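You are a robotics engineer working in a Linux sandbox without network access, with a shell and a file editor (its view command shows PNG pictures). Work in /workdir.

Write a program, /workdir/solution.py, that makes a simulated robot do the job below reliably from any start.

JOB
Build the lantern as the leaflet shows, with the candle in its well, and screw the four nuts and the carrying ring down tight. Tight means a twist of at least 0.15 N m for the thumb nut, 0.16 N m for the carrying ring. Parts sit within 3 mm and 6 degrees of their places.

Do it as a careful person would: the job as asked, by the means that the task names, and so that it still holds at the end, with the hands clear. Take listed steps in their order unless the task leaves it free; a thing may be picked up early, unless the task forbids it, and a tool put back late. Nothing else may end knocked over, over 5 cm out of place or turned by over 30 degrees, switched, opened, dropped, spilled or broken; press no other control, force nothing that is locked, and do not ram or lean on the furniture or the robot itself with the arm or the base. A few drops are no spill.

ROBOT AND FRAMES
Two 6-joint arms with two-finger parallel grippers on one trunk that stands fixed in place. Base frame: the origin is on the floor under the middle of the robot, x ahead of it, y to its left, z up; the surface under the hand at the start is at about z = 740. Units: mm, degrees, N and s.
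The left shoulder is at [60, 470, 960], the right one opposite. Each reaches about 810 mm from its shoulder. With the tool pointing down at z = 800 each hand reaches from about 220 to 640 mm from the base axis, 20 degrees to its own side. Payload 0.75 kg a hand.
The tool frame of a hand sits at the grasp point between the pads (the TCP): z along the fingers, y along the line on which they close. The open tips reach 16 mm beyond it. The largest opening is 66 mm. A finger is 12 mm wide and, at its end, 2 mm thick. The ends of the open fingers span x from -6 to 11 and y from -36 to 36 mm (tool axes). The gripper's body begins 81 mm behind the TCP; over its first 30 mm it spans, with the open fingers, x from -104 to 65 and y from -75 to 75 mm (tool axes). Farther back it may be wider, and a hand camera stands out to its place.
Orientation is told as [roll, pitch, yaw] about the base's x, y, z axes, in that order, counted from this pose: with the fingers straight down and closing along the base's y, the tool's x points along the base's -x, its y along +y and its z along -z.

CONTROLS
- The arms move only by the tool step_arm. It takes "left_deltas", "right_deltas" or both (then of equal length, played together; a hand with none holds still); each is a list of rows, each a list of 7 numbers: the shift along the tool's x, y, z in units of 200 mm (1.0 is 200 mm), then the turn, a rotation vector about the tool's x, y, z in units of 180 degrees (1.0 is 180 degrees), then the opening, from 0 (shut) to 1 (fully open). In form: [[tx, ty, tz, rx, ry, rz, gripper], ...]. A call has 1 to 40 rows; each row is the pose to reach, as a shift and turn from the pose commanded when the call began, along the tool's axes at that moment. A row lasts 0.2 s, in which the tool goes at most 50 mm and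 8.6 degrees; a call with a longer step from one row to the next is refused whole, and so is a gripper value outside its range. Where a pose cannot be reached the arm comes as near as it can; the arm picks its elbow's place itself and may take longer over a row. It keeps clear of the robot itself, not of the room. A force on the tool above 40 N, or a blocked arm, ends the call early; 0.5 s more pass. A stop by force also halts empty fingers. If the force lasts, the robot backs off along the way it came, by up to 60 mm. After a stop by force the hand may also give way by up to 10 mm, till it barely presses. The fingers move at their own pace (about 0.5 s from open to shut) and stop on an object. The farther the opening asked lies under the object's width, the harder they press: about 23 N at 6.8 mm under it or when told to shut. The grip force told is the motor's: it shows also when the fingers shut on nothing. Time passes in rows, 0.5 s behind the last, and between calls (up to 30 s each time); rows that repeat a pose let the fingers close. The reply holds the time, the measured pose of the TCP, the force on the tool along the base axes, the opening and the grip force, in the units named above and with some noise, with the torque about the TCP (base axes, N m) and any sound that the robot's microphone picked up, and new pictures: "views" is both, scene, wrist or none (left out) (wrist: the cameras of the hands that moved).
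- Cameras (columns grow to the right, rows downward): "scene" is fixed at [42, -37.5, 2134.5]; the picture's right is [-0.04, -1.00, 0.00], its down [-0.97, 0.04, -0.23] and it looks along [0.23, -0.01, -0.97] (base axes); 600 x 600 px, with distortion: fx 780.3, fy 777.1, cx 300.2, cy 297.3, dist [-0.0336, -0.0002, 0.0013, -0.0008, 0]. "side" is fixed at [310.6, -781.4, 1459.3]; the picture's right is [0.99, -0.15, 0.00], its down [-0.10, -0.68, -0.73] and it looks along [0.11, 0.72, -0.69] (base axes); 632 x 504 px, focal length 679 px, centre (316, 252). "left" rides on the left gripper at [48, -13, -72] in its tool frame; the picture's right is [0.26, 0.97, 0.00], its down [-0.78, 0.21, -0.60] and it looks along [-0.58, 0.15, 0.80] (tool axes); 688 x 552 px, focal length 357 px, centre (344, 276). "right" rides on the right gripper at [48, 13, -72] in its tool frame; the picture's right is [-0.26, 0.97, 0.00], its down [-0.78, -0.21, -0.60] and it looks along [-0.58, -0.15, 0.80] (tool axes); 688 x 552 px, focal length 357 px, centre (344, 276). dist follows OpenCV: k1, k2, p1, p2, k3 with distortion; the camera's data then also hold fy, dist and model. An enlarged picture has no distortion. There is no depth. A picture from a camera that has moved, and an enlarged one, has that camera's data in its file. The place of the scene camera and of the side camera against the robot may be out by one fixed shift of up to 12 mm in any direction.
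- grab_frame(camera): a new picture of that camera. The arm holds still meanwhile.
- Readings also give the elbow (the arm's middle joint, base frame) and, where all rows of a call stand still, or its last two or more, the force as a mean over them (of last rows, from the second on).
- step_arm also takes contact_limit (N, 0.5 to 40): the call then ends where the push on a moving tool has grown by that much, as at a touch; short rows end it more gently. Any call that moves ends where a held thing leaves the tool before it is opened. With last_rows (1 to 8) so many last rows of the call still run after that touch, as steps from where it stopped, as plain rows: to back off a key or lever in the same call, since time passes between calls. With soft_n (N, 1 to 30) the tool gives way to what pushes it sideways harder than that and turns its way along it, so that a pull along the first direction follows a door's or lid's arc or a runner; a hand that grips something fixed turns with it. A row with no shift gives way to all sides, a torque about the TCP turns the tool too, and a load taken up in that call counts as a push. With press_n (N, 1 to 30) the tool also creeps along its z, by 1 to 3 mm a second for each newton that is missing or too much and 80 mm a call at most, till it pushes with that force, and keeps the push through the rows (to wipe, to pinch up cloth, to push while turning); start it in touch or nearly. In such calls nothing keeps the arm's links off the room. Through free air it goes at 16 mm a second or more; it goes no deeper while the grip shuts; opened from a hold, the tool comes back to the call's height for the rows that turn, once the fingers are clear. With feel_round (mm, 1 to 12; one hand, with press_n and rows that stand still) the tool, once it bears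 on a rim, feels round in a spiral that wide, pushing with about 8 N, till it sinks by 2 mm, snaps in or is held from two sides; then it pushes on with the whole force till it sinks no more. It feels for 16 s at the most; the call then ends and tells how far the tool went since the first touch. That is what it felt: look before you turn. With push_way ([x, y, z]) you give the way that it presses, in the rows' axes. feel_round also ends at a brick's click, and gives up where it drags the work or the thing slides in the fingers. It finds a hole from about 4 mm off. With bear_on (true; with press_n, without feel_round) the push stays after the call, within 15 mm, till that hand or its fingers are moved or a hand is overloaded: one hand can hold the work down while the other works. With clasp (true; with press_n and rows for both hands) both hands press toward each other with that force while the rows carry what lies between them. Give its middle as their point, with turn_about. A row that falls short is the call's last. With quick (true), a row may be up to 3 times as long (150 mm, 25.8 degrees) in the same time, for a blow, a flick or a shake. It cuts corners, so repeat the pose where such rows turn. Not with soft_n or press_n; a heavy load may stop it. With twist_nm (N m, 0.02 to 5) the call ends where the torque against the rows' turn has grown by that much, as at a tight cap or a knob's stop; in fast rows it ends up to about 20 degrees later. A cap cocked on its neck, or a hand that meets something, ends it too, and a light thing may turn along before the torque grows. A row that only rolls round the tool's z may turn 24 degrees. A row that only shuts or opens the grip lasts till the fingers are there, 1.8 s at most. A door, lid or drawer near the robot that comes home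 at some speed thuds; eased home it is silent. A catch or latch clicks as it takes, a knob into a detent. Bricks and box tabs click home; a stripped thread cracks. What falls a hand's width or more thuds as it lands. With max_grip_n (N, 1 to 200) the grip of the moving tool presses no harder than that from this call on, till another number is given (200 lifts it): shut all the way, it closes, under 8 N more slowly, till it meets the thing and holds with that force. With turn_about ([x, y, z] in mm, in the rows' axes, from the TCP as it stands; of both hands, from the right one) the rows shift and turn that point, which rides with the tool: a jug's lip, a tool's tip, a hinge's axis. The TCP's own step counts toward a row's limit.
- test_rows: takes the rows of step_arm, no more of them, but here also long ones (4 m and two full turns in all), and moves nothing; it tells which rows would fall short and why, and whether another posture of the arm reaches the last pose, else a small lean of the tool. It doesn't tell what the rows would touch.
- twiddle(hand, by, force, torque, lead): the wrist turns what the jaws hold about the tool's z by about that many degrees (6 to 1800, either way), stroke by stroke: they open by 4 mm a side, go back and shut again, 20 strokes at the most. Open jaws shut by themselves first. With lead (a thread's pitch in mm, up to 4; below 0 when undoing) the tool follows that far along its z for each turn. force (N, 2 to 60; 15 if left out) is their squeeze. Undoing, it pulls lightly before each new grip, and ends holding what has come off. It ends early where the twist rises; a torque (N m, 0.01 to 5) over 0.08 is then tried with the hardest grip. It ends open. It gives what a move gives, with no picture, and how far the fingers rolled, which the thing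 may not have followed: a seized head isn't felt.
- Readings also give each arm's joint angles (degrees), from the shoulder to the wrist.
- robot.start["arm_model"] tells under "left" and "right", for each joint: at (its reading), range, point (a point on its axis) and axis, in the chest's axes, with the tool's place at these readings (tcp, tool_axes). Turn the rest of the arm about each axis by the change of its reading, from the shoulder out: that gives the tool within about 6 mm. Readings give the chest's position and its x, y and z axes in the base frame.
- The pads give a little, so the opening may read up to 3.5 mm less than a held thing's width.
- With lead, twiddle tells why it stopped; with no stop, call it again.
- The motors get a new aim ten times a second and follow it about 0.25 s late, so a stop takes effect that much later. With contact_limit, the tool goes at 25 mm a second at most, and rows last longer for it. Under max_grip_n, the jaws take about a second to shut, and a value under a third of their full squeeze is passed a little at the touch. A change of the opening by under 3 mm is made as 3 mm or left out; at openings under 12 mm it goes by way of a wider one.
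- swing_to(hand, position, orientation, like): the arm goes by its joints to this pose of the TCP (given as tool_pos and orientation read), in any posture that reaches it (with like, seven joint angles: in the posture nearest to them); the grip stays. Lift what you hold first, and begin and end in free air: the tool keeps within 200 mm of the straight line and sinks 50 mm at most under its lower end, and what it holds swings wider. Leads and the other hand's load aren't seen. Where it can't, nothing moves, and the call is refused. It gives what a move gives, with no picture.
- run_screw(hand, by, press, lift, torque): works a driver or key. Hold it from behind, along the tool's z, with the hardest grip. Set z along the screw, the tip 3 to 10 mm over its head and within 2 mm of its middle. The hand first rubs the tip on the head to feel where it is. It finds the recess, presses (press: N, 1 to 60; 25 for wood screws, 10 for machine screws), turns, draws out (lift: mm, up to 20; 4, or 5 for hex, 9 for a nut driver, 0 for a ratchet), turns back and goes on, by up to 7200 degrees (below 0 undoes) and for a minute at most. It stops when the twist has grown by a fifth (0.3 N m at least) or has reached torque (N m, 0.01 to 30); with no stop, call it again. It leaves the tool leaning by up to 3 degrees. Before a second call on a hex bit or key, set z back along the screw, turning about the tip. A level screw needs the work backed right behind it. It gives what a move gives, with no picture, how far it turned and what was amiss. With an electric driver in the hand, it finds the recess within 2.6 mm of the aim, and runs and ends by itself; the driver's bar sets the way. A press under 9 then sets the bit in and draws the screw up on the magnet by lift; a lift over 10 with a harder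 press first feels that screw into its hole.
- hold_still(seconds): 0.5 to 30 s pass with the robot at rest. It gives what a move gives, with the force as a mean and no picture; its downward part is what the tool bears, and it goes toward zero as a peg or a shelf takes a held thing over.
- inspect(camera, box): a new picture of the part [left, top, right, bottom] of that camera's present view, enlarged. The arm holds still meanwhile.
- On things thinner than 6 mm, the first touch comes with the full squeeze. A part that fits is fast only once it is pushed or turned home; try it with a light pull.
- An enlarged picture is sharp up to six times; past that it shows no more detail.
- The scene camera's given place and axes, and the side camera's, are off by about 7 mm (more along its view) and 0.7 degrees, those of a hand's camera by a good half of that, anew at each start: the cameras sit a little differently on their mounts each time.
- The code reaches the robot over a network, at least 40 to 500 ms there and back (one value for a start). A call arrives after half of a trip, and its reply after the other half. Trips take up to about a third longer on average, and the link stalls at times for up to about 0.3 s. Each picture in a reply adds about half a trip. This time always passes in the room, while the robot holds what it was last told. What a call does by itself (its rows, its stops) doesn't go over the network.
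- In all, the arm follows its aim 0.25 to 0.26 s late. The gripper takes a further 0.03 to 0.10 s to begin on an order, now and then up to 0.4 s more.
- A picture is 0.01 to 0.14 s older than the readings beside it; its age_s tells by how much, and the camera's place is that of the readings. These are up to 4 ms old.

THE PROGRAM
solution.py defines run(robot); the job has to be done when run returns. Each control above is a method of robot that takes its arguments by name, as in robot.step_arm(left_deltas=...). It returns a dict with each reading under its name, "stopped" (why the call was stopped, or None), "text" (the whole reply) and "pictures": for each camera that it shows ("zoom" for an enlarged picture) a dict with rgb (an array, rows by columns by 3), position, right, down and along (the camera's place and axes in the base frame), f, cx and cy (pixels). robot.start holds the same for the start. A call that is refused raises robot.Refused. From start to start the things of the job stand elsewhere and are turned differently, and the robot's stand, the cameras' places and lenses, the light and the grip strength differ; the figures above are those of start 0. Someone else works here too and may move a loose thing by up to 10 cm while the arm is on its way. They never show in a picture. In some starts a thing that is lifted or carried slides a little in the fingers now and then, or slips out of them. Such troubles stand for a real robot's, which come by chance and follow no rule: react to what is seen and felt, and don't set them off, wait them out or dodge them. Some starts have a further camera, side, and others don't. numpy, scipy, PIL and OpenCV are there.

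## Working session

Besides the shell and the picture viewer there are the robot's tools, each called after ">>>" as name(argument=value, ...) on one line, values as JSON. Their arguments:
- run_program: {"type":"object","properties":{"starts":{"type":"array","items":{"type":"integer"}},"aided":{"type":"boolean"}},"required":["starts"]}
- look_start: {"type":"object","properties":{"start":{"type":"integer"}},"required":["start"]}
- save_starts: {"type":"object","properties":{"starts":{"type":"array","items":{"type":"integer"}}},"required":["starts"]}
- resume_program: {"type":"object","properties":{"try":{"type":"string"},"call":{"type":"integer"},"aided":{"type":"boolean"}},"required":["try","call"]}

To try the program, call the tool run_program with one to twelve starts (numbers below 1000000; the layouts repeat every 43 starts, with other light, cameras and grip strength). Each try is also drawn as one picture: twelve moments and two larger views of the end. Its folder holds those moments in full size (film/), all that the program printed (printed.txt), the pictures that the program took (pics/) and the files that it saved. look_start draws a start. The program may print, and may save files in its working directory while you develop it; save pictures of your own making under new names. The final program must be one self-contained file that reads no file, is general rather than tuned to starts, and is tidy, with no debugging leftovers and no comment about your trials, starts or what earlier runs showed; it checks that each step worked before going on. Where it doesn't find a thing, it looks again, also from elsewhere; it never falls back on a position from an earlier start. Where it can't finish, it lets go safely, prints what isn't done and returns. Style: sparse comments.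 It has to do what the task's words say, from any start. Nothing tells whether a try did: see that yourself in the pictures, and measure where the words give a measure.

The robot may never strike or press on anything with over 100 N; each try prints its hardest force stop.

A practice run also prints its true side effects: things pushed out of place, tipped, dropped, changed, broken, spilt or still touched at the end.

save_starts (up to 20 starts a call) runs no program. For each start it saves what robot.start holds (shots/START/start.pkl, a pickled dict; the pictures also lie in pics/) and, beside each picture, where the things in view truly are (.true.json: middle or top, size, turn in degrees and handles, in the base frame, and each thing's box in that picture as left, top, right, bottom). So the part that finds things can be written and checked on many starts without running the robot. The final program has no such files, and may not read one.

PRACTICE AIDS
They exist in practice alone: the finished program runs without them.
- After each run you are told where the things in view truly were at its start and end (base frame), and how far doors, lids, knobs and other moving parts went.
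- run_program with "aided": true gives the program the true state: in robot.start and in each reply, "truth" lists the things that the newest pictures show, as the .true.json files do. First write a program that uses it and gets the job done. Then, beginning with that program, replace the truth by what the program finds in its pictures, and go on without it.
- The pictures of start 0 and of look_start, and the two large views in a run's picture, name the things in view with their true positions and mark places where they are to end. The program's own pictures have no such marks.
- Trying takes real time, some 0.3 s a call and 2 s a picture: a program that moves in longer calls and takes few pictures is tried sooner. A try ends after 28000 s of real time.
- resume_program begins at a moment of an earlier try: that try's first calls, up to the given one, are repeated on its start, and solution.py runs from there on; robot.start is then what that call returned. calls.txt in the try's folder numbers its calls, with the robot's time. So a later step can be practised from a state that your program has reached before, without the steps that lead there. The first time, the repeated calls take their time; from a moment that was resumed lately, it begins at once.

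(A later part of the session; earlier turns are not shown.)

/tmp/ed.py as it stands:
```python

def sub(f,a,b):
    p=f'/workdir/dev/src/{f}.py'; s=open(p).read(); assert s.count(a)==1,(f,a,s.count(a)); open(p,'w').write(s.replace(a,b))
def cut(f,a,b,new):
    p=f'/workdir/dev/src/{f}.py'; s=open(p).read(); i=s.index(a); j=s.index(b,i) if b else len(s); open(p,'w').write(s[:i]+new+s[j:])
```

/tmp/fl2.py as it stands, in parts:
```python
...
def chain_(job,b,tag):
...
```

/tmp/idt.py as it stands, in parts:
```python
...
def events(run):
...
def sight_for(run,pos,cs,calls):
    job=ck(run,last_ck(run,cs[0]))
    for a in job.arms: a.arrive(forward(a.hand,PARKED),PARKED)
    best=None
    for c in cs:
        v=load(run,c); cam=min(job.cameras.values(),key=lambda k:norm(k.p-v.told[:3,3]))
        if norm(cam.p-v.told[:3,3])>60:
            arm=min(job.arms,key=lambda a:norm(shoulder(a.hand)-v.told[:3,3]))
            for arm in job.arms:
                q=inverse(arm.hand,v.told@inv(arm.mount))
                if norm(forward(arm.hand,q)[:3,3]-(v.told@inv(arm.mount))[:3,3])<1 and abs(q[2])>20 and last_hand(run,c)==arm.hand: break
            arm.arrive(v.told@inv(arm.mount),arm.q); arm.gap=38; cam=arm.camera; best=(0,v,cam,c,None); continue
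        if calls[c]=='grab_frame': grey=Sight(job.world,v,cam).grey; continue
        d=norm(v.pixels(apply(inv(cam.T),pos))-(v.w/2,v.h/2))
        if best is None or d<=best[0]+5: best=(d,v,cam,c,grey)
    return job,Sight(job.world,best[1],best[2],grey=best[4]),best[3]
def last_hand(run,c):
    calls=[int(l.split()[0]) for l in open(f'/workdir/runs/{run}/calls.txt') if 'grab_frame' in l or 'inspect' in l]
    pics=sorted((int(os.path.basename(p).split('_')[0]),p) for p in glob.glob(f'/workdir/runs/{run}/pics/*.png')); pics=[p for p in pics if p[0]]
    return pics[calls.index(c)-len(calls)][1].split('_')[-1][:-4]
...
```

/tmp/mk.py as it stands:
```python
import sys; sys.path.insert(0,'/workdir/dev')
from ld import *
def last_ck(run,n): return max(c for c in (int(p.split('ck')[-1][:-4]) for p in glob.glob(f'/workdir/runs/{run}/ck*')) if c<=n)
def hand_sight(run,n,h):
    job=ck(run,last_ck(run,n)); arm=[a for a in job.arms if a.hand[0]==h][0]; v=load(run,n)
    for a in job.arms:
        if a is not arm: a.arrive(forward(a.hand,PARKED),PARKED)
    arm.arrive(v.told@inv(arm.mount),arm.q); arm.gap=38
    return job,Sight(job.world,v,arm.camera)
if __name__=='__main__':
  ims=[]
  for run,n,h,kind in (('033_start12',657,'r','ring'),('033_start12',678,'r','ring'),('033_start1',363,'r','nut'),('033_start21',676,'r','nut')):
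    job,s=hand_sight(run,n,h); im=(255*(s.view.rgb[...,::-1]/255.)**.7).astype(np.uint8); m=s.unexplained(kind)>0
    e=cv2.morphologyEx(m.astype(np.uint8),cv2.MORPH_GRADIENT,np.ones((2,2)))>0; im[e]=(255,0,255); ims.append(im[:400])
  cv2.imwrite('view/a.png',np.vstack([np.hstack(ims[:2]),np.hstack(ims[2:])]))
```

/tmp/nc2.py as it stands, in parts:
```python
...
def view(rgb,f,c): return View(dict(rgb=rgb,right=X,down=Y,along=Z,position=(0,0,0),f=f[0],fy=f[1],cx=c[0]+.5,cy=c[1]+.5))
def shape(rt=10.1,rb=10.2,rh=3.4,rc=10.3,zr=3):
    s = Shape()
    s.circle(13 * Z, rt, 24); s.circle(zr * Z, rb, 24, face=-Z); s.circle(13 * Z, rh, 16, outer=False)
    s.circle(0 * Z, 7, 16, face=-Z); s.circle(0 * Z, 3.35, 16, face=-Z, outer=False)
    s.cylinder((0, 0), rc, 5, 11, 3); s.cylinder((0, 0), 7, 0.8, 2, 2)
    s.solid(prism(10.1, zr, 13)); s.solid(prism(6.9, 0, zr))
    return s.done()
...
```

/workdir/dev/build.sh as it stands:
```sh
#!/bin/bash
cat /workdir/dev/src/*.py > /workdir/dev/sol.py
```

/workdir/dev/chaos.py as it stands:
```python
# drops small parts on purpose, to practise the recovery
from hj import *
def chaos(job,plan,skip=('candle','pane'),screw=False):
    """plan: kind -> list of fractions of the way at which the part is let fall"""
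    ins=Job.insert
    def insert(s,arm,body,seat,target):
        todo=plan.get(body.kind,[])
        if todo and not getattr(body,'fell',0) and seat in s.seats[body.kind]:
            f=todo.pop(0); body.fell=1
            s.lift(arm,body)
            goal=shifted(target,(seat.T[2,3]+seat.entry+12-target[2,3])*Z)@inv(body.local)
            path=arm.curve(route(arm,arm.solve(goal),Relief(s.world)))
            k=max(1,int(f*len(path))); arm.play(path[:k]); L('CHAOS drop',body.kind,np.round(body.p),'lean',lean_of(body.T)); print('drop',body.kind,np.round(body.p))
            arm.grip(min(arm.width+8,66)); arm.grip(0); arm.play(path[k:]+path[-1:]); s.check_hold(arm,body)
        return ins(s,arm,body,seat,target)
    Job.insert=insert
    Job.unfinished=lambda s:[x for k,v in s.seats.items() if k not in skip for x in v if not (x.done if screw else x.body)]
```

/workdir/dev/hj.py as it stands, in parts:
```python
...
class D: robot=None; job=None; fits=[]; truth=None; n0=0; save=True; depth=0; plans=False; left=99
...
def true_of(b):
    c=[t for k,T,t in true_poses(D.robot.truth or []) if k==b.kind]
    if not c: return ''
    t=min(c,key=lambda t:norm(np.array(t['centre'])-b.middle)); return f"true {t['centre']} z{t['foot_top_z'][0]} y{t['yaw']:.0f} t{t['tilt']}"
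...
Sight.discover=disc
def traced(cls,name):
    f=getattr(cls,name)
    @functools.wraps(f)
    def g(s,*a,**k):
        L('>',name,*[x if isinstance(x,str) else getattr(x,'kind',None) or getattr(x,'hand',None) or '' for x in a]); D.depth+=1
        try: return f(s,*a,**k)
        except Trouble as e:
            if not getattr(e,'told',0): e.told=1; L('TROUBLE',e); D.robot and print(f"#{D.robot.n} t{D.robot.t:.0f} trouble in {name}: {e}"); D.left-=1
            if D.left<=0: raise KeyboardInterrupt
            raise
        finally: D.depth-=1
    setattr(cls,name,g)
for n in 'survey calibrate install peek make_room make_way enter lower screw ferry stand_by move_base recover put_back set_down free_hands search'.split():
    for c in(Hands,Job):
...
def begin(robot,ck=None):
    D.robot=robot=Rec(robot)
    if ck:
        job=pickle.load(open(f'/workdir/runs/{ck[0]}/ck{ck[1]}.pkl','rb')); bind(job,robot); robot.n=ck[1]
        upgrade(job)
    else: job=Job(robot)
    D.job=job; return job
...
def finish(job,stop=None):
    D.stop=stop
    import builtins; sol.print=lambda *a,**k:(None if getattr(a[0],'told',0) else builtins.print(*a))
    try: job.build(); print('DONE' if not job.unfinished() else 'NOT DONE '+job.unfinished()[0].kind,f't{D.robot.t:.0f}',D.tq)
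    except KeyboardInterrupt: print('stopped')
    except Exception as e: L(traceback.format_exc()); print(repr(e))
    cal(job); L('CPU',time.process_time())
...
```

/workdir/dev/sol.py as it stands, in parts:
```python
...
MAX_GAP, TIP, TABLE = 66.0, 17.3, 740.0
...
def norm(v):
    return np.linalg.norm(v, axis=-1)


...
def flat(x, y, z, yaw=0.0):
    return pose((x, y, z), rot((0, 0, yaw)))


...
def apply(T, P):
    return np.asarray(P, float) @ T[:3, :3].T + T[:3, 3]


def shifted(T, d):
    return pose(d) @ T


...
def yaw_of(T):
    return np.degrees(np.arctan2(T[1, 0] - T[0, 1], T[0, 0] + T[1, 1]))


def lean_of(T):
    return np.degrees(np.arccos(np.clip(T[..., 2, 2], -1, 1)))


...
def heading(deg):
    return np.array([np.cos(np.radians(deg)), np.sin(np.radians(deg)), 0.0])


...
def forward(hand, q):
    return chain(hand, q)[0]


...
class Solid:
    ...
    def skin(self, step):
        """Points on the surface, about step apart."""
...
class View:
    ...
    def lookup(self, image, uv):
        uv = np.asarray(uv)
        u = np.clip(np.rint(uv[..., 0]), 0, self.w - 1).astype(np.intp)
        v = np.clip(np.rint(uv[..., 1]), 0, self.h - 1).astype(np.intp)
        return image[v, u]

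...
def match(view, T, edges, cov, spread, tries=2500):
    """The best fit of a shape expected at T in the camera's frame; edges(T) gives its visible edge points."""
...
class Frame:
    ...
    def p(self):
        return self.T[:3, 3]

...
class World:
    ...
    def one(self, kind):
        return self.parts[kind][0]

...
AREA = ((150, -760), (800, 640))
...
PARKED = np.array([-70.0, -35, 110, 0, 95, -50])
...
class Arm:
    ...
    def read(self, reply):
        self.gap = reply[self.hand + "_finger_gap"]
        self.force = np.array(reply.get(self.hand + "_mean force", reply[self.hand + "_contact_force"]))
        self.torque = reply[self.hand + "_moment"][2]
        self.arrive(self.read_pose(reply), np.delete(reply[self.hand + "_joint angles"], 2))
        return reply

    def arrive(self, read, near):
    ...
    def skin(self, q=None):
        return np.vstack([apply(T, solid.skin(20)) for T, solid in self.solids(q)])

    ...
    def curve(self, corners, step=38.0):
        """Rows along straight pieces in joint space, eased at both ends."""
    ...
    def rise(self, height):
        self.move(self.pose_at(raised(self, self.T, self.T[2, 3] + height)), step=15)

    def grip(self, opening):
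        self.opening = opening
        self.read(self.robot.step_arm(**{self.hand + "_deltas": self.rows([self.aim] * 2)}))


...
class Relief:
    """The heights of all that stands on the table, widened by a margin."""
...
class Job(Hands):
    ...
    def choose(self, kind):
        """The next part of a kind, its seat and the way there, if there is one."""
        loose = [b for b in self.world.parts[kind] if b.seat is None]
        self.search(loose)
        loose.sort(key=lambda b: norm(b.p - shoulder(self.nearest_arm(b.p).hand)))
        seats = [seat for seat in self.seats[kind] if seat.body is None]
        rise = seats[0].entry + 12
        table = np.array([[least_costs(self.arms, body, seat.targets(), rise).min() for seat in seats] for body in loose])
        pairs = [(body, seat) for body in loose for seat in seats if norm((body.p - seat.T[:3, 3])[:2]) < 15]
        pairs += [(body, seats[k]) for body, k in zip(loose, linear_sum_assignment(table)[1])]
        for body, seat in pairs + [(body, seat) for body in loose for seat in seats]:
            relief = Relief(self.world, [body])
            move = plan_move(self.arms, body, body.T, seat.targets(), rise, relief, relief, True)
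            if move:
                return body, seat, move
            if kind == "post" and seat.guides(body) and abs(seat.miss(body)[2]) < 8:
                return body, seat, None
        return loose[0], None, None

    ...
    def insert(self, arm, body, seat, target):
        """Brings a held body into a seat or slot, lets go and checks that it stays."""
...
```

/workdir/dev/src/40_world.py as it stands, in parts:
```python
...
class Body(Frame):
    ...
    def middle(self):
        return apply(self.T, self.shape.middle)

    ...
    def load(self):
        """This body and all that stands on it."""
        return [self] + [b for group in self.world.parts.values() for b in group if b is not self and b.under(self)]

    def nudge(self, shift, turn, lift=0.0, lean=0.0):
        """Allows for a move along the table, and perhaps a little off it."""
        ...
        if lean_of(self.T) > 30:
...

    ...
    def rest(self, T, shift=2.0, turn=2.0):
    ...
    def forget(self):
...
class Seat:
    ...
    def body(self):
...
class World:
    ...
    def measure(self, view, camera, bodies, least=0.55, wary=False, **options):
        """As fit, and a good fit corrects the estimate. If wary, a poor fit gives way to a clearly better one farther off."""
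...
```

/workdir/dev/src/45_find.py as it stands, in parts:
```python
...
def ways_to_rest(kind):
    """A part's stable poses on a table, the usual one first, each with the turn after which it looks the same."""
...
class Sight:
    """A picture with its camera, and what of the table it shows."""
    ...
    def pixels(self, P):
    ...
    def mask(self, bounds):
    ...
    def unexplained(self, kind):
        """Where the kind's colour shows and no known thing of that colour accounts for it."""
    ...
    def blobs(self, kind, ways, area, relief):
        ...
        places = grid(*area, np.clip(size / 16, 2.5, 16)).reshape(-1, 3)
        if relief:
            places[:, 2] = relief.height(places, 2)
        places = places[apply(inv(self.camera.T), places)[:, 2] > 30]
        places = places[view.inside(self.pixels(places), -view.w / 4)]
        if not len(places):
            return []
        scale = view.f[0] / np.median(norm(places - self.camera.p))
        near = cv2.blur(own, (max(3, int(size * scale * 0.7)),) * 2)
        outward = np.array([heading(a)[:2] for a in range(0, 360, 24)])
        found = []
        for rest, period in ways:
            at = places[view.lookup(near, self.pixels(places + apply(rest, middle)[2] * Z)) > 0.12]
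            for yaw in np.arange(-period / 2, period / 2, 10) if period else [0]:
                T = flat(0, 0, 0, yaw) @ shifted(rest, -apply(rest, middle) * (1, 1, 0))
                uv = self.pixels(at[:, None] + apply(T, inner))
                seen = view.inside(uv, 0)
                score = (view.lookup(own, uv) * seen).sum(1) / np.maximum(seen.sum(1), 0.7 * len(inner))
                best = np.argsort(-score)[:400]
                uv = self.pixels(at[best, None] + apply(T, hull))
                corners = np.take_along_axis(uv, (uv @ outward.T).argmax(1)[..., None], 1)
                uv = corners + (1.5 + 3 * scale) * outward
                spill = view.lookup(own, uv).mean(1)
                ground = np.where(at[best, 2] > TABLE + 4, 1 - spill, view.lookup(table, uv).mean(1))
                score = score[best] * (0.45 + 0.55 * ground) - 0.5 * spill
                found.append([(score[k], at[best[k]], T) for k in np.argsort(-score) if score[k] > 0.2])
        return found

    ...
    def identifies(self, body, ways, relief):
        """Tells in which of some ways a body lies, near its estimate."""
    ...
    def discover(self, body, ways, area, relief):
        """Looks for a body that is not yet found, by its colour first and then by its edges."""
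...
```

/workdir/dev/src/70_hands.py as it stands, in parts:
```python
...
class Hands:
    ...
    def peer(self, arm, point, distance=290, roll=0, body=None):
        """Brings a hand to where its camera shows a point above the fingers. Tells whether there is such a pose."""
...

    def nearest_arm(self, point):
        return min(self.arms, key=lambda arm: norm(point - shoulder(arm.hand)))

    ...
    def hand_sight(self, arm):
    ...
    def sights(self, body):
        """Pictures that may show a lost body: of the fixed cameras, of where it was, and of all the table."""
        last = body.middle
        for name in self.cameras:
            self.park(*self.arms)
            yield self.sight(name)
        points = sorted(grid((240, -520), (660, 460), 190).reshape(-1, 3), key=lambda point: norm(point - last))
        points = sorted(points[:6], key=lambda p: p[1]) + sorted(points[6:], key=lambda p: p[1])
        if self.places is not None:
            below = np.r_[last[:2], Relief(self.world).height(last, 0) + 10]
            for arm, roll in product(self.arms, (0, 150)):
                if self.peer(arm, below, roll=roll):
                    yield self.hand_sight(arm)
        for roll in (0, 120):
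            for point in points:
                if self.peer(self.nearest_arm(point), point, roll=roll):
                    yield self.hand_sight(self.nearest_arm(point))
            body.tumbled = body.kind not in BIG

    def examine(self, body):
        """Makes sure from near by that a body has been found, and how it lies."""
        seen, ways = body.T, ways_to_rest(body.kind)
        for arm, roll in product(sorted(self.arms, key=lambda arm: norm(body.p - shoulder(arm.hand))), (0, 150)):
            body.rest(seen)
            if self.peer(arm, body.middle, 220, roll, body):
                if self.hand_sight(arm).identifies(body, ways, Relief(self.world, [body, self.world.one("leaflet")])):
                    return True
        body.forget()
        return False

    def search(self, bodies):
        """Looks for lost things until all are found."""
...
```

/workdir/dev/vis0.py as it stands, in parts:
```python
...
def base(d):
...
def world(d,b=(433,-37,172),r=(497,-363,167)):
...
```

```bash
cd /workdir; python3 - <<'E'
exec(open('/tmp/ed.py').read())
sub('70_hands','''    def nearest_arm(self, point):
        return min(self.arms,''','''    def nearest_arms(self, point):
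        return sorted(self.arms,''')
sub('70_hands','product(self.arms, (0, 150))','product(self.nearest_arms(last), (0, 150))')
sub('70_hands','''                if self.peer(self.nearest_arm(point), point, roll=roll):
                    yield self.hand_sight(self.nearest_arm(point))
''','''                arm = self.nearest_arms(point)[0]
                if self.peer(arm, point, roll=roll):
                    yield self.hand_sight(arm)
''')
cut('70_hands','''        seen, ways = body.T, ways_to_rest(body.kind)''','''            body.rest(seen)''','''        seen, ways = body.T, ways_to_rest(body.kind)
        if len(ways) == 1:
            return True
        for arm, roll in product(self.nearest_arms(body.p), (0, 150)):
''')
sub('80_job','self.nearest_arm(b.p).hand','self.nearest_arms(b.p)[0].hand')
E
bash dev/build.sh; grep -n "nearest_arm(" dev/src/*; grep -nE "DISCOVER (post|candle|roof|pane|cowl|ring) True" runs/0{27,29,30,31,32}_*/log.txt | awk -F: '$2>60' | cut -c1-140
cat > /tmp/t1.py <<'E'
import sys; sys.path.insert(0,'/tmp')
from idt import *; from fl2 import chain_
run='033_start12'
for line,kind,pos,cs,calls in events(run):
    if line==714:
        job,s,c=sight_for(run,pos,cs,calls); w=job.world; b=w.one('ring'); b.forget(); ways=ways_to_rest('ring'); relief=Relief(w,w.parts['leaflet'])
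        print(s.discover(b,ways,np.array([[215,-240],[395,-60]]),relief),b.middle,lean_of(b.T),job.base.p,yaw_of(job.base.T))
        for a in job.arms: a.arrive(forward(a.hand,PARKED),PARKED)
        chain_(job,b,'real')
E
python3 /tmp/t1.py
```

```text
runs/027_start0/log.txt:257:    DISCOVER candle True [331.0, 275.0, 778.0] candle:0.99/89
runs/027_start0/log.txt:1776:    DISCOVER ring True [762.0, 511.0, 747.0] ring:0.59/29! ring:0.66/50
runs/027_start19/log.txt:1864:    DISCOVER ring True [312.0, -291.0, 749.0] ring:0.89/114
runs/027_start19/log.txt:1904:    DISCOVER ring True [364.0, -370.0, 748.0] ring:0.90/113
runs/027_start32/log.txt:255:    DISCOVER candle True [324.0, 389.0, 778.0] candle:0.98/88
runs/031_start17/log.txt:484:    DISCOVER cowl True [551.0, 326.0, 748.0] cowl:1.00/63
runs/031_start22/log.txt:541:    DISCOVER cowl True [302.0, 111.0, 748.0] cowl:0.97/61
runs/032_start28/log.txt:480:    DISCOVER pane True [519.0, 1.0, 740.0] pane:0.58/149! pane:0.21/201! pane:0.91/86
runs/032_start28/log.txt:504:    DISCOVER pane True [519.0, 2.0, 741.0] pane:0.23/144! pane:0.92/84
runs/032_start28/log.txt:528:    DISCOVER pane True [519.0, 1.0, 740.0] pane:0.60/146! pane:0.20/215! pane:0.88/84
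runs/032_start28/log.txt:552:    DISCOVER pane True [519.0, 2.0, 741.0] pane:0.15/234! pane:0.90/83
runs/032_start28/log.txt:576:    DISCOVER pane True [519.0, 2.0, 741.0] pane:0.56/147! pane:0.18/205! pane:0.89/83
runs/032_start28/log.txt:600:    DISCOVER pane True [517.0, 9.0, 747.0] pane:0.57/148! pane:0.16/221! pane:0.87/78
runs/032_start30/log.txt:471:  DISCOVER cowl True [409.0, 315.0, 748.0] cowl:1.00/28
runs/032_start38/log.txt:457:  DISCOVER roof True [421.0, -378.0, 774.0] roof:0.99/130
False [336.86 -93.14 895.3 ] 104.0 [304.8  -47.69 740.16] -12.519706199091939
real SEAT c13 49/55 camz 0.8 2s
```

```bash
cd /workdir; cat > /tmp/t1.py <<'E'
import sys; sys.path.insert(0,'/tmp')
from idt import *; from fl2 import chain_
_r=Sight.ranked
def rk(s,body,blobs,*a):
    r=_r(s,body,blobs,*a); print(' blobs',[(round(float(x),2),np.round(p).tolist(),round(lean_of(T))) for x,p,T in sorted(blobs,key=lambda b:-b[0])[:8]]); print('  rank',[(round(float(x),2),np.round(apply(T,body.shape.middle)).tolist(),round(lean_of(T))) for x,T,z in r[:5]]); return r
Sight.ranked=rk
run='033_start12'
for line,kind,pos,cs,calls in events(run):
    if line==714:
        job,s,c=sight_for(run,pos,cs,calls); w=job.world; b=w.one('ring'); b.forget(); ways=ways_to_rest('ring'); relief=Relief(w,w.parts['leaflet'])
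        print(s.discover(b,ways,np.array([[215,-240],[395,-60]]),relief),b.middle,lean_of(b.T),job.base.p,yaw_of(job.base.T))
        im=(255*(s.view.rgb[...,::-1]/255.)**.7).astype(np.uint8); b.forget(); m=s.unexplained('ring')>0
        im2=im.copy(); im2[m]=(255,0,255); im2[s.mask(GREY)>0]=(0,200,0); cv2.imwrite('view/a.png',np.hstack([im,im2]))
E
python3 /tmp/t1.py
```

```text
 blobs [(0.79, [310.0, -122.0, 764.0], 104), (0.75, [340.0, -92.0, 887.0], 104), (0.75, [370.0, -62.0, 887.0], 104), (0.74, [350.0, -72.0, 887.0], 104), (0.74, [230.0, -95.0, 887.0], 104), (0.72, [325.0, -102.0, 887.0], 104), (0.72, [378.0, -62.0, 763.0], 104), (0.7, [232.0, -82.0, 903.0], 104)]
  rank [(1.18, [328.0, -59.0, 898.0], 93), (1.05, [310.0, -123.0, 772.0], 104), (1.05, [325.0, -102.0, 895.0], 104), (1.0, [230.0, -95.0, 895.0], 104), (0.97, [232.0, -82.0, 911.0], 104)]
 blobs [(0.72, [345.0, -75.0, 887.0], 104), (0.71, [345.0, -78.0, 887.0], 104), (0.68, [345.0, -78.0, 887.0], 104), (0.66, [345.0, -78.0, 887.0], 104), (0.66, [343.0, -78.0, 887.0], 104), (0.66, [345.0, -75.0, 887.0], 104), (0.65, [345.0, -78.0, 887.0], 104), (0.65, [345.0, -78.0, 887.0], 104)]
  rank [(1.11, [345.0, -78.0, 895.0], 104), (1.07, [345.0, -78.0, 895.0], 104), (1.01, [345.0, -78.0, 895.0], 104), (1.0, [343.0, -78.0, 895.0], 104), (0.91, [345.0, -78.0, 895.0], 104)]
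 blobs [(0.79, [309.0, -123.0, 764.0], 104), (0.79, [309.0, -123.0, 764.0], 104), (0.76, [307.0, -123.0, 764.0], 104), (0.76, [309.0, -126.0, 764.0], 104), (0.75, [304.0, -123.0, 764.0], 104), (0.74, [309.0, -126.0, 764.0], 104), (0.7, [309.0, -126.0, 764.0], 104), (0.69, [307.0, -123.0, 764.0], 104)]
  rank [(1.06, [309.0, -123.0, 772.0], 104), (1.02, [309.0, -123.0, 772.0], 104), (0.85, [309.0, -123.0, 772.0], 104), (0.84, [307.0, -123.0, 772.0], 104), (0.8, [299.0, -116.0, 895.0], 104)]
 blobs [(0.79, [337.0, -93.0, 887.0], 104), (0.75, [307.0, -121.0, 764.0], 104), (0.74, [332.0, -86.0, 887.0], 104), (0.74, [307.0, -121.0, 764.0], 104), (0.73, [339.0, -88.0, 887.0], 104), (0.73, [307.0, -121.0, 764.0], 104), (0.73, [307.0, -121.0, 764.0], 104), (0.7, [339.0, -93.0, 887.0], 104)]
  rank [(1.17, [337.0, -93.0, 895.0], 104), (1.05, [339.0, -88.0, 895.0], 104), (0.96, [339.0, -93.0, 895.0], 104), (0.92, [332.0, -86.0, 895.0], 104), (0.91, [329.0, -93.0, 895.0], 104)]
False [336.86 -93.14 895.3 ] 104.0 [304.8  -47.69 740.16] -12.519706199091939
```

View /workdir/view/a.png

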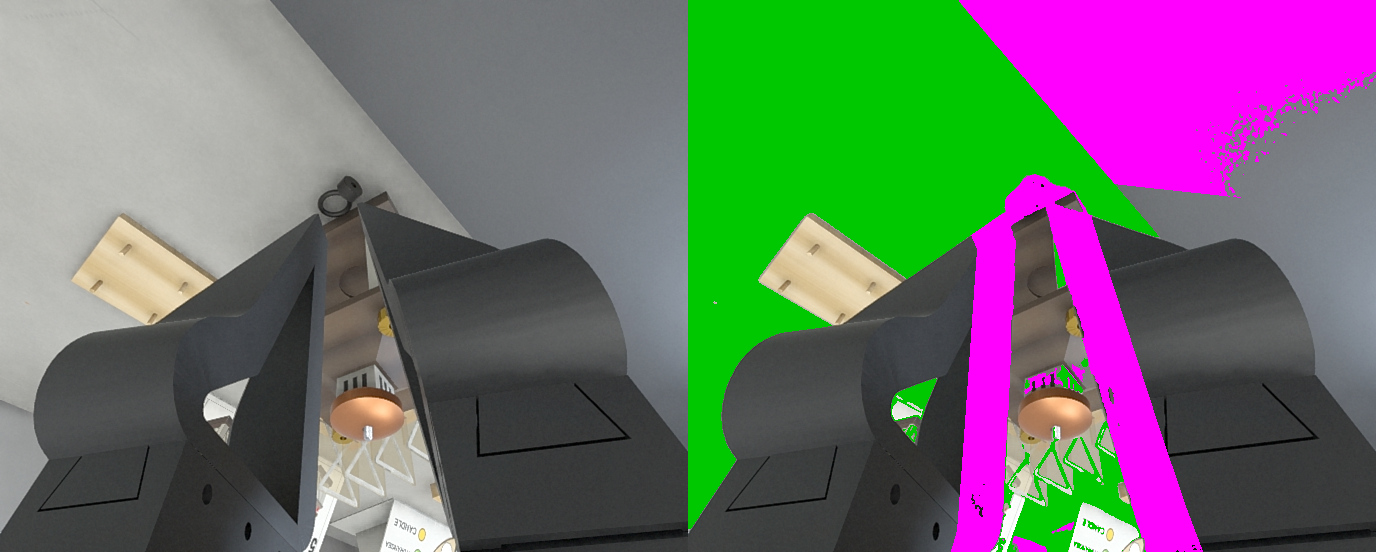

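```bash
cd /workdir; cat > /tmp/t2.py <<'E'
import sys; sys.path.insert(0,'/tmp')
from idt import *
def tones(s,b,tag):
    P=apply(b.T,np.vstack([x.middle+0.6*(x.skin(2)-x.middle) for x in b.shape.solids])); t=s.view.lookup(s.tones,s.pixels(P))
    ring=apply(b.T,[0,0,28.7])+np.array([r*heading(a) for a in range(0,360,30) for r in (0,5,24,28)]); u=s.view.lookup(s.tones,s.pixels(ring))
    print(tag,f'{s.view.f[0]/norm(s.camera.p-b.p):.1f}px/mm',np.percentile(t[:,0],(10,50,75,90)),'rb',np.percentile(t[:,1],(10,90)),'rg',np.percentile(t[:,2],(10,90)),'around',np.percentile(u[:,0],(10,30,50,90)))
for run,ln in(('033_start12',714),('033_start1',985)):
  for line,kind,pos,cs,calls in events(run):
    if line==ln:
        job,s,c=sight_for(run,pos,cs,calls); w=job.world; b=w.one('ring'); b.forget(); ways=ways_to_rest('ring'); relief=Relief(w,w.parts['leaflet'])
        b.rest(shifted(ways[0][0],pos-apply(ways[0][0],b.shape.middle))); s.identifies(b,ways,relief); tones(s,b,run)
for run in sorted(os.path.basename(p) for p in glob.glob('/workdir/runs/03[12]*')):
    n=min(int(p.split('ck')[-1][:-4]) for p in glob.glob(f'/workdir/runs/{run}/ck*')); job=ck(run,n)
    for a in job.arms: a.arrive(forward(a.hand,PARKED),PARKED)
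    s=Sight(job.world,load(run,2),job.cameras['scene']); tones(s,job.world.one('ring'),run+' scene')
    L=open(f'/workdir/runs/{run}/log.txt').read()
    m=re.search(r'LOOK (\w) v(\d+) .*ring:0.[89]\S+ \| at \[(.*?)\]',L)
    if m:
        job,s=hand_sight(run,int(m[2]),m[1]); b=job.world.one('ring'); b.nudge(3,3); f=job.world.measure(s.view,s.camera,[b]); f.good and tones(s,b,run+' hand ')
E
python3 /tmp/t2.py
```

```text
033_start12 1.0px/mm [-1.97 -1.58 -1.45 -1.41] rb [-0.01  0.05] rg [-0.01  0.03] around [-1.48 -0.88 -0.78 -0.38]
033_start1 3.0px/mm [-1.87 -1.51 -1.28 -1.13] rb [-0.04  0.03] rg [-0.01  0.04] around [-0.77 -0.5  -0.5  -0.23]
031_start11 scene 0.6px/mm [-1.9  -1.48 -1.31 -1.08] rb [-0.1 -0. ] rg [-0.08  0.02] around [-1.49 -1.43 -1.31  0.02]
031_start11 hand  3.3px/mm [-2.27 -1.62 -1.36 -1.15] rb [-0.01  0.12] rg [-0.01  0.04] around [-1.47 -0.73 -0.73 -0.26]
031_start13 scene 0.4px/mm [-1.35 -1.03 -0.8  -0.69] rb [-0.03  0.02] rg [-0.02  0.02] around [-0.41 -0.29 -0.28  0.02]
031_start13 hand  2.6px/mm [-1.42 -1.19 -1.04 -0.89] rb [-0.05  0.03] rg [-0.03  0.03] around [-0.61 -0.42 -0.42  0.02]
031_start17 scene 0.5px/mm [-1.34 -1.02 -0.93 -0.84] rb [-0.05 -0.  ] rg [-0.02  0.01] around [-0.45 -0.36 -0.36 -0.07]
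031_start17 hand  3.3px/mm [-2.21 -1.68 -1.49 -1.36] rb [-0.04  0.03] rg [-0.01  0.03] around [-1.49 -0.85 -0.85 -0.34]
031_start22 scene 0.4px/mm [-1.28 -1.02 -0.96 -0.89] rb [0.   0.04] rg [0.01 0.03] around [-0.4  -0.31 -0.31 -0.04]
031_start22 hand  3.0px/mm [-2.24 -1.57 -1.39 -1.25] rb [-0.01  0.08] rg [-0.    0.05] around [-0.79 -0.57 -0.56 -0.2 ]
031_start23 scene 0.5px/mm [-1.47 -1.16 -1.   -0.91] rb [-0.03  0.03] rg [-0.01  0.02] around [-0.44 -0.36 -0.36 -0.09]
031_start23 hand  2.7px/mm [-1.63 -1.3  -1.13 -1.03] rb [-0.06  0.02] rg [-0.02  0.03] around [-0.46 -0.38 -0.38 -0.1 ]
031_start38 scene 0.5px/mm [-1.15 -0.92 -0.88 -0.83] rb [-0.03  0.02] rg [-0.02  0.02] around [-0.43 -0.33 -0.33 -0.06]
031_start41 scene 0.6px/mm [-1.36 -1.02 -0.92 -0.87] rb [-0.03  0.01] rg [-0.01  0.02] around [-0.48 -0.37 -0.37 -0.03]
031_start41 hand  2.9px/mm [-1.5  -1.16 -1.02 -0.94] rb [-0.04  0.02] rg [-0.01  0.02] around [-0.42 -0.35 -0.35  0.01]
031_start7 scene 0.5px/mm [-1.13 -0.94 -0.89 -0.83] rb [-0.06  0.02] rg [-0.02  0.02] around [-0.48 -0.29 -0.29 -0.04]
031_start7 hand  2.9px/mm [-2.09 -1.52 -1.34 -1.15] rb [-0.01  0.08] rg [-0.    0.06] around [-0.78 -0.61 -0.6  -0.2 ]
032_start12 scene 0.5px/mm [-1.45 -1.   -0.9  -0.83] rb [-0.    0.04] rg [-0.01  0.02] around [-0.51 -0.4  -0.38 -0.06]
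032_start12 hand  2.9px/mm [-2.06 -1.62 -1.24 -1.05] rb [-0.04  0.1 ] rg [-0.01  0.05] around [-1.02 -0.59 -0.5  -0.23]
032_start14 scene 0.5px/mm [-1.65 -1.21 -1.   -0.41] rb [-0.04  0.06] rg [-0.01  0.06] around [-0.59 -0.48 -0.46 -0.05]
032_start28 scene 0.5px/mm [-1.58 -1.23 -1.1  -0.96] rb [-0.01  0.03] rg [-0.01  0.01] around [-0.48 -0.39 -0.39 -0.06]
032_start30 scene 0.6px/mm [-1.49 -1.13 -1.02 -0.91] rb [-0.    0.04] rg [0.   0.03] around [-0.51 -0.38 -0.32 -0.06]
032_start30 hand  3.2px/mm [-2.09 -1.37 -1.07 -0.78] rb [-0.02  0.13] rg [-0.01  0.06] around [-0.94 -0.5  -0.42 -0.04]
032_start36 scene 0.5px/mm [-1.39 -1.1  -0.97 -0.86] rb [-0.03 -0.  ] rg [-0.02  0.01] around [-0.41 -0.35 -0.35 -0.15]
032_start36 hand  2.9px/mm [-1.77 -1.46 -1.26 -1.1 ] rb [-0.1   0.07] rg [-0.04  0.04] around [-0.54 -0.42 -0.35 -0.07]
032_start38 scene 0.5px/mm [-1.14 -0.92 -0.88 -0.82] rb [-0.03  0.02] rg [-0.02  0.02] around [-0.42 -0.33 -0.33 -0.06]
032_start40 scene 0.4px/mm [-1.46 -1.06 -0.92 -0.75] rb [-0.02  0.03] rg [-0.03  0.03] around [-0.54 -0.46 -0.45 -0.01]
032_start40 hand  3.3px/mm [-2.14 -1.45 -1.11 -0.74] rb [-0.03  0.11] rg [-0.02  0.06] around [-1.17 -0.57 -0.57 -0.19]
032_start7 scene 0.5px/mm [-1.15 -0.94 -0.89 -0.84] rb [-0.06  0.02] rg [-0.02  0.03] around [-0.45 -0.3  -0.3  -0.05]
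032_start7 hand  2.7px/mm [-1.61 -1.14 -0.97 -0.85] rb [-0.05  0.05] rg [-0.01  0.05] around [-0.49 -0.27 -0.26  0.09]
```

```bash
cd /workdir; python3 - <<'E'
exec(open('/tmp/ed.py').read())
sub('45_find','''                ground = np.where(at[best, 2] > TABLE + 4, 1 - spill, view.lookup(table, uv).mean(1))
''','''                ground = np.maximum(view.lookup(table, uv).mean(1), 0.6 * (1 - spill) * (relief is not None))
''')
sub('45_find','''        near = cv2.blur(own,''','''        if kind == "ring":
            own *= cv2.morphologyEx(self.tones[..., 0], cv2.MORPH_BLACKHAT, np.ones(2 * [int(17 * scale) * 2 + 3])) > 0.3
        near = cv2.blur(own,''')
E
bash dev/build.sh
python3 - <<'E'
import re
s=open('/tmp/idt.py').read()
s=s.replace("arm.gap=38; cam=arm.camera","arm.gap=gap_at(run,c,arm.hand); cam=arm.camera")
s=s.replace("def last_hand","""def gap_at(run,c,hand):
    g=66
    for l in open(f'/workdir/runs/{run}/log.txt'):
        m=re.match(r'\\s*#(\\d+) \\[\\d+\\] (\\w) .* gap (\\S+) g',l)
        if m and int(m[1])<c and m[2]==hand[0].upper(): g=float(m[3])
    return g
def last_hand""")
open('/tmp/idt.py','w').write(s)
E
python3 /tmp/t1.py | cut -c1-250; python3 /tmp/idt.py 033_start1 033_start12 033_start21 033_start36 2>&1 | cut -c1-170 | grep -E "ring|False"
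cat > /tmp/t3.py <<'E'
import sys; sys.path.insert(0,'/tmp')
from idt import *
_r=Sight.ranked
def rk(s,body,blobs,*a):
    r=_r(s,body,blobs,*a); D.rank=r; return r
Sight.ranked=rk
for run in sorted(os.path.basename(p) for p in glob.glob('/workdir/runs/03[123]*')):
    n=min(int(p.split('ck')[-1][:-4]) for p in glob.glob(f'/workdir/runs/{run}/ck*')); job=ck(run,n)
    for a in job.arms: a.arrive(forward(a.hand,PARKED),PARKED)
    s=Sight(job.world,load(run,2),job.cameras['scene']); b=job.world.one('ring'); p=b.middle; b.forget()
    s.discover(b,ways_to_rest('ring')[:1],AREA,None)
    print(run,[(round(float(x),2),int(norm(apply(T,b.shape.middle)-p))) for x,T,z in D.rank[:3]])
E
python3 /tmp/t3.py
```

```text
 blobs [(0.7, [242.0, -132.0, 740.0], 0), (0.68, [260.0, -130.0, 740.0], 104), (0.38, [245.0, -115.0, 740.0], 104), (0.36, [252.0, -148.0, 740.0], 104), (0.33, [275.0, -138.0, 740.0], 0), (0.33, [235.0, -148.0, 740.0], 104), (0.29, [228.0, -125.0, 74
  rank [(1.48, [259.0, -130.0, 748.0], 100), (1.08, [242.0, -132.0, 762.0], 0), (0.75, [235.0, -148.0, 748.0], 104), (0.75, [252.0, -148.0, 748.0], 104), (0.7, [275.0, -138.0, 762.0], 0)]
 blobs [(0.66, [258.0, -130.0, 740.0], 104), (0.65, [243.0, -133.0, 740.0], 0), (0.64, [258.0, -130.0, 740.0], 104), (0.62, [260.0, -130.0, 740.0], 104), (0.62, [243.0, -133.0, 740.0], 0), (0.62, [243.0, -133.0, 740.0], 0), (0.62, [243.0, -133.0, 740
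  rank [(1.46, [259.0, -130.0, 748.0], 100), (1.44, [259.0, -130.0, 748.0], 100), (1.43, [258.0, -130.0, 748.0], 100), (1.25, [258.0, -128.0, 748.0], 94), (1.15, [259.0, -131.0, 748.0], 102)]
True [ 258.12 -129.84  748.07] 104.0 [304.8  -47.69 740.16] -12.519741631392577
5 start1 677 nut [ 384. -102.  747.] zoom False {} [ 379. -105.  750.] 0.1s
9 start1 985 ring [ 223. -140.  749.] zoom True {104: 1.56, 0: 1.03} [ 223. -140.  748.] ring:0.66/129 6.7s
16 start12 714 ring [ 270. -132.  748.] hand True {104: 1.53, 0: 0.91} [ 258. -130.  748.] ring:0.89/107 3.6s
17 start12 729 ring [ 261. -119.  748.] hand False {0: 0.88, 104: 0.73} [ 270. -133.  762.] 1.6s
18 start12 744 ring [379. -55. 762.] hand False {0: 0.96} [379. -57. 785.] 0.4s
19 start12 756 ring [ 359. -109.  762.] hand False {0: 1.14, 104: 0.53} [ 375. -100.  762.] ring:0.45/92! 0.7s
20 start12 781 ring [313.  10. 748.] hand False {} [313.  10. 748.] 0.0s
21 start12 793 ring [ 176. -239.  885.] hand False {} [ 176. -239.  885.] 0.0s
22 start12 797 ring [164. -20. 748.] hand False {} [164. -20. 748.] 0.0s
33 start21 975 ring [306.  95. 762.] hand False {} [306.  95. 762.] 0.0s
34 start21 1003 ring [310.  94. 762.] hand False {} [310.  94. 762.] 0.0s
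35 start21 1031 ring [300.  95. 762.] hand False {} [300.  95. 762.] 0.0s
36 start21 1055 ring [160.  25. 748.] hand False {} [160.  25. 748.] 0.0s
41 start36 445 nut [367.  21. 897.] hand False {90: 0.82, 0: 0.82, 180: 0.62} [368.  22. 896.] 1.4s
42 start36 785 nut [365.  22. 897.] hand False {90: 1.03, 0: 0.84, 180: 0.66} [366.  25. 896.] 1.3s
031_start11 [(1.53, 6), (1.48, 7), (1.27, 7)]
031_start13 [(1.69, 0), (0.93, 9), (0.86, 22)]
031_start17 [(1.77, 0), (1.13, 4), (1.04, 9)]
031_start22 [(1.77, 0), (1.21, 7), (0.89, 12)]
031_start23 [(1.71, 0), (1.15, 4), (1.07, 23)]
031_start38 [(1.73, 0), (1.28, 6), (1.14, 8)]
031_start41 [(1.77, 1), (1.16, 6), (1.09, 2)]
031_start7 [(1.79, 1), (1.14, 4), (1.04, 18)]
032_start12 [(1.73, 2), (1.35, 6), (1.18, 9)]
032_start14 [(1.39, 2), (1.03, 9), (1.02, 17)]
032_start28 [(1.76, 1), (1.24, 8), (1.19, 8)]
032_start30 [(1.74, 1), (1.26, 4), (1.01, 968)]
032_start36 [(1.74, 1), (1.09, 9), (0.93, 24)]
032_start38 [(1.71, 1), (1.25, 6), (0.98, 12)]
032_start40 [(1.71, 1), (0.93, 19), (0.93, 430)]
032_start7 [(1.75, 1), (0.91, 18), (0.87, 18)]
033_start1 [(1.73, 1), (1.17, 5), (1.16, 657)]
033_start12 [(1.67, 1), (1.2, 7), (1.15, 4)]
033_start21 [(1.62, 2), (1.06, 785), (1.01, 18)]
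033_start36 [(1.73, 1), (1.23, 7), (1.07, 9)]
```

```bash
cd /workdir; cat > /tmp/t4.py <<'E'
import sys; sys.path.insert(0,'/tmp')
from idt import *; from fl2 import chain_
job=ck('033_start12',last_ck('033_start12',650)); w=job.world; b=w.one('ring'); W=ways_to_rest('ring')
for a in job.arms: a.arrive(forward(a.hand,PARKED),PARKED)
r=np.random.default_rng(0); print(job.base.p,yaw_of(job.base.T))
for k in range(24):
    side=k%4; T=job.base.T@flat(0,0,0,90*side)@flat(0,r.uniform(-70,70),0,r.uniform(0,360))@W[0][0]
    gap=(3,12,25)[k//8]
    out=(job.base.T@flat(0,0,0,90*side))[:3,0]; T=shifted(T,out*(72+gap-((apply(T,b.shape.points)-job.base.p)@out).min()))
    b.rest(T)
    if b.middle[0]>190: chain_(job,b,f'gap{gap} {np.round(b.middle[:2])}')
E
python3 /tmp/t4.py | cut -c1-230
```

```text
[304.8  -47.69 740.16] -12.519706199091939
gap3 [407. -48.] [r c7 22/22 camz 0.4 [-15.0, -0.0, 26.0] -> [301.0, -233.0, 754.0] lean 104] SEAT c12 39/65 camz 0.9 2s
gap3 [408.  23.] [l c9 12/12 camz 0.2 [15.0, -0.0, 26.0] -> [262.0, 272.0, 754.0] lean 104] SEAT c14 39/65 camz 0.9 6s
gap3 [206. -52.] Trouble('the ring cannot be brought to its place') 4s
gap3 [ 301. -147.] [r c8 18/18 camz 0.3 [-0.0, -4.0, 8.0] -> [343.0, -287.0, 754.0] lean 104] SEAT c12 39/65 camz 0.9 2s
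gap3 [394. -82.] [r c9 31/31 camz 0.5 [6.0, 2.0, 42.0] -> [474.0, -88.0, 754.0] lean 104] SEAT c14 14/90 camz 1.0 5s
gap3 [303.  47.] [l c15 31/31 camz -0.5 [0.0, 4.0, 43.0] -> [238.0, 152.0, 754.0] lean 104] SEAT c13 39/65 camz 0.9 4s
gap3 [210. -56.] Trouble('the ring cannot be brought to its place') 4s
gap3 [ 305. -150.] [r c8 22/22 camz 0.4 [-6.0, 2.0, 42.0] -> [332.0, -270.0, 754.0] lean 104] SEAT c13 26/78 camz 1.0 5s
gap12 [420.   0.] [l c9 22/22 camz -0.4 [-15.0, -0.0, 26.0] -> [273.0, 253.0, 754.0] lean 104] SEAT c13 39/65 camz 0.9 3s
gap12 [336.  53.] [l c10 22/22 camz 0.4 [6.0, 2.0, 42.0] -> [273.0, 253.0, 754.0] lean 104] SEAT c13 39/65 camz 0.9 4s
gap12 [217.  55.] [l c13 31/31 camz -0.5 [0.0, 4.0, 43.0] -> [279.0, 117.0, 754.0] lean 104] SEAT c14 14/90 camz 1.0 7s
gap12 [ 318. -158.] [r c10 31/31 camz 0.5 [-11.0, 1.0, 38.0] -> [343.0, -287.0, 754.0] lean 104] SEAT c12 39/65 camz 0.9 3s
gap12 [417. -39.] [r c8 22/22 camz 0.4 [0.0, 2.0, 43.0] -> [284.0, -290.0, 754.0] lean 104] SEAT c13 39/65 camz 0.9 5s
gap12 [280.  62.] [l c11 22/22 camz -0.4 [14.0, -0.0, 33.0] -> [295.0, 291.0, 754.0] lean 104] SEAT c14 26/78 camz 1.0 5s
gap12 [194. -63.] Trouble('the ring cannot be brought to its place') 5s
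gap12 [ 324. -162.] [r c6 22/22 camz 0.4 [-14.0, -0.0, 33.0] -> [345.0, -297.0, 754.0] lean 104] SEAT c12 39/65 camz 0.9 3s
gap25 [ 412. -120.] [r c2 18/18 camz 0.3 [-0.0, -4.0, 8.0] -> [339.0, -255.0, 754.0] lean 104] SEAT c12 26/78 camz 1.0 3s
gap25 [320.  74.] [l c10 22/22 camz -0.4 [-11.0, 1.0, 38.0] -> [265.0, 261.0, 754.0] lean 104] SEAT c12 39/65 camz 0.9 3s
gap25 [194.  -4.] Trouble('the ring cannot be brought to its place') 5s
gap25 [ 351. -182.] SEAT c12 39/65 camz 0.9 0s
gap25 [428. -55.] [r c6 12/12 camz 0.2 [6.0, 0.0, 42.0] -> [298.0, -244.0, 754.0] lean 104] SEAT c13 49/55 camz 0.8 3s
gap25 [307.  77.] [l c9 22/22 camz 0.4 [14.0, -0.0, 33.0] -> [265.0, 261.0, 754.0] lean 104] SEAT c12 39/65 camz 0.9 3s
gap25 [197.   9.] Trouble('the ring cannot be brought to its place') 5s
gap25 [ 257. -158.] [r c10 31/31 camz 0.5 [-6.0, 2.0, 42.0] -> [344.0, -326.0, 754.0] lean 104] SEAT c13 39/65 camz 0.9 3s
```

```bash
cd /workdir; bash dev/dryall.sh 2>&1 | grep -E "FAIL|NOWIT|Error|Trace" | head; python3 - <<'E'
s=open('/workdir/dev/chaos.py').read()
s=s.replace("""            path=arm.curve(route""","""            if f>1: goal=shifted(goal,s.base.T[:3,:3]@(-np.sign(seat.local[:3,3])*((22,0,0) if f>1.5 else (0,30,0))))
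            path=arm.curve(route""")
s=s.replace("k=max(1,int(f*len(path)));","k=max(1,int(min(f,1)*len(path)));").replace("arm.grip(min(arm.width+8,66)); arm.grip(0);","arm.grip(min(arm.width+8,66)); f>1 and arm.rise(30); arm.grip(0);")
open('/workdir/dev/chaos.py','w').write(s)
s=open('/workdir/dev/hj.py').read()
s=s.replace("free_hands search'","free_hands search examine'")
s=s.replace("def traced(cls","""_id=Sight.identifies
def id_(s,body,*a,**k):
    D.fits=[]; r=_id(s,body,*a,**k); L('IDENTIFY',body.kind,r,np.round(body.middle).tolist(),f'lean {lean_of(body.T):.0f} v{D.robot.n if D.robot else 0}',*map(fs,D.fits),true_of(body) if D.robot else ''); return r
Sight.identifies=id_
def traced(cls""")
open('/workdir/dev/hj.py','w').write(s)
E
cat > solution.py <<'E'
import sys; sys.path.insert(0,'/workdir/dev')
from chaos import *
def run(robot):
    D.left=16
    job=begin(robot)
    chaos(job,{'nut':[0.3,1.2,0.6,2],'cowl':[0.3],'ring':[0.5]})
    finish(job)
E
cat dev/dryall.sh
```

```text
export OMP_NUM_THREADS=1; cd /workdir; (python3 dev/dry.py $(seq 0 21) > /tmp/d1.txt 2>&1 &  python3 dev/dry.py $(seq 22 42) > /tmp/d2.txt 2>&1; wait); cat /tmp/d1.txt /tmp/d2.txt
```

```bash
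cd /workdir; head -3 /tmp/d1.txt | cut -c1-250; wc -l /tmp/d1.txt /tmp/d2.txt
```

```text
0: f-nut f-nut B300,-27,0 c5 pane:l9/31 z84+20 z76+0 z76+0 z84+0 w270/0.7 w270/0.7 w270/0.7 w270/0.8 w230/0.3 7s
1: f-ring B300,9,60 c4 z76+0 z76+0 z76+0 z76+0 w270/0.6 w270/0.9 w270/0.8 w230/0.5 w230/0.8 8s
2: f-nut B290,7,75 c5 z76+0 z76+0 z76+0 z76+0 w310/0.9 w270/0.7 w230/0.9 w230/0.8 f-ring w230/0.8 11s
  22 /tmp/d1.txt
  21 /tmp/d2.txt
  43 total
```

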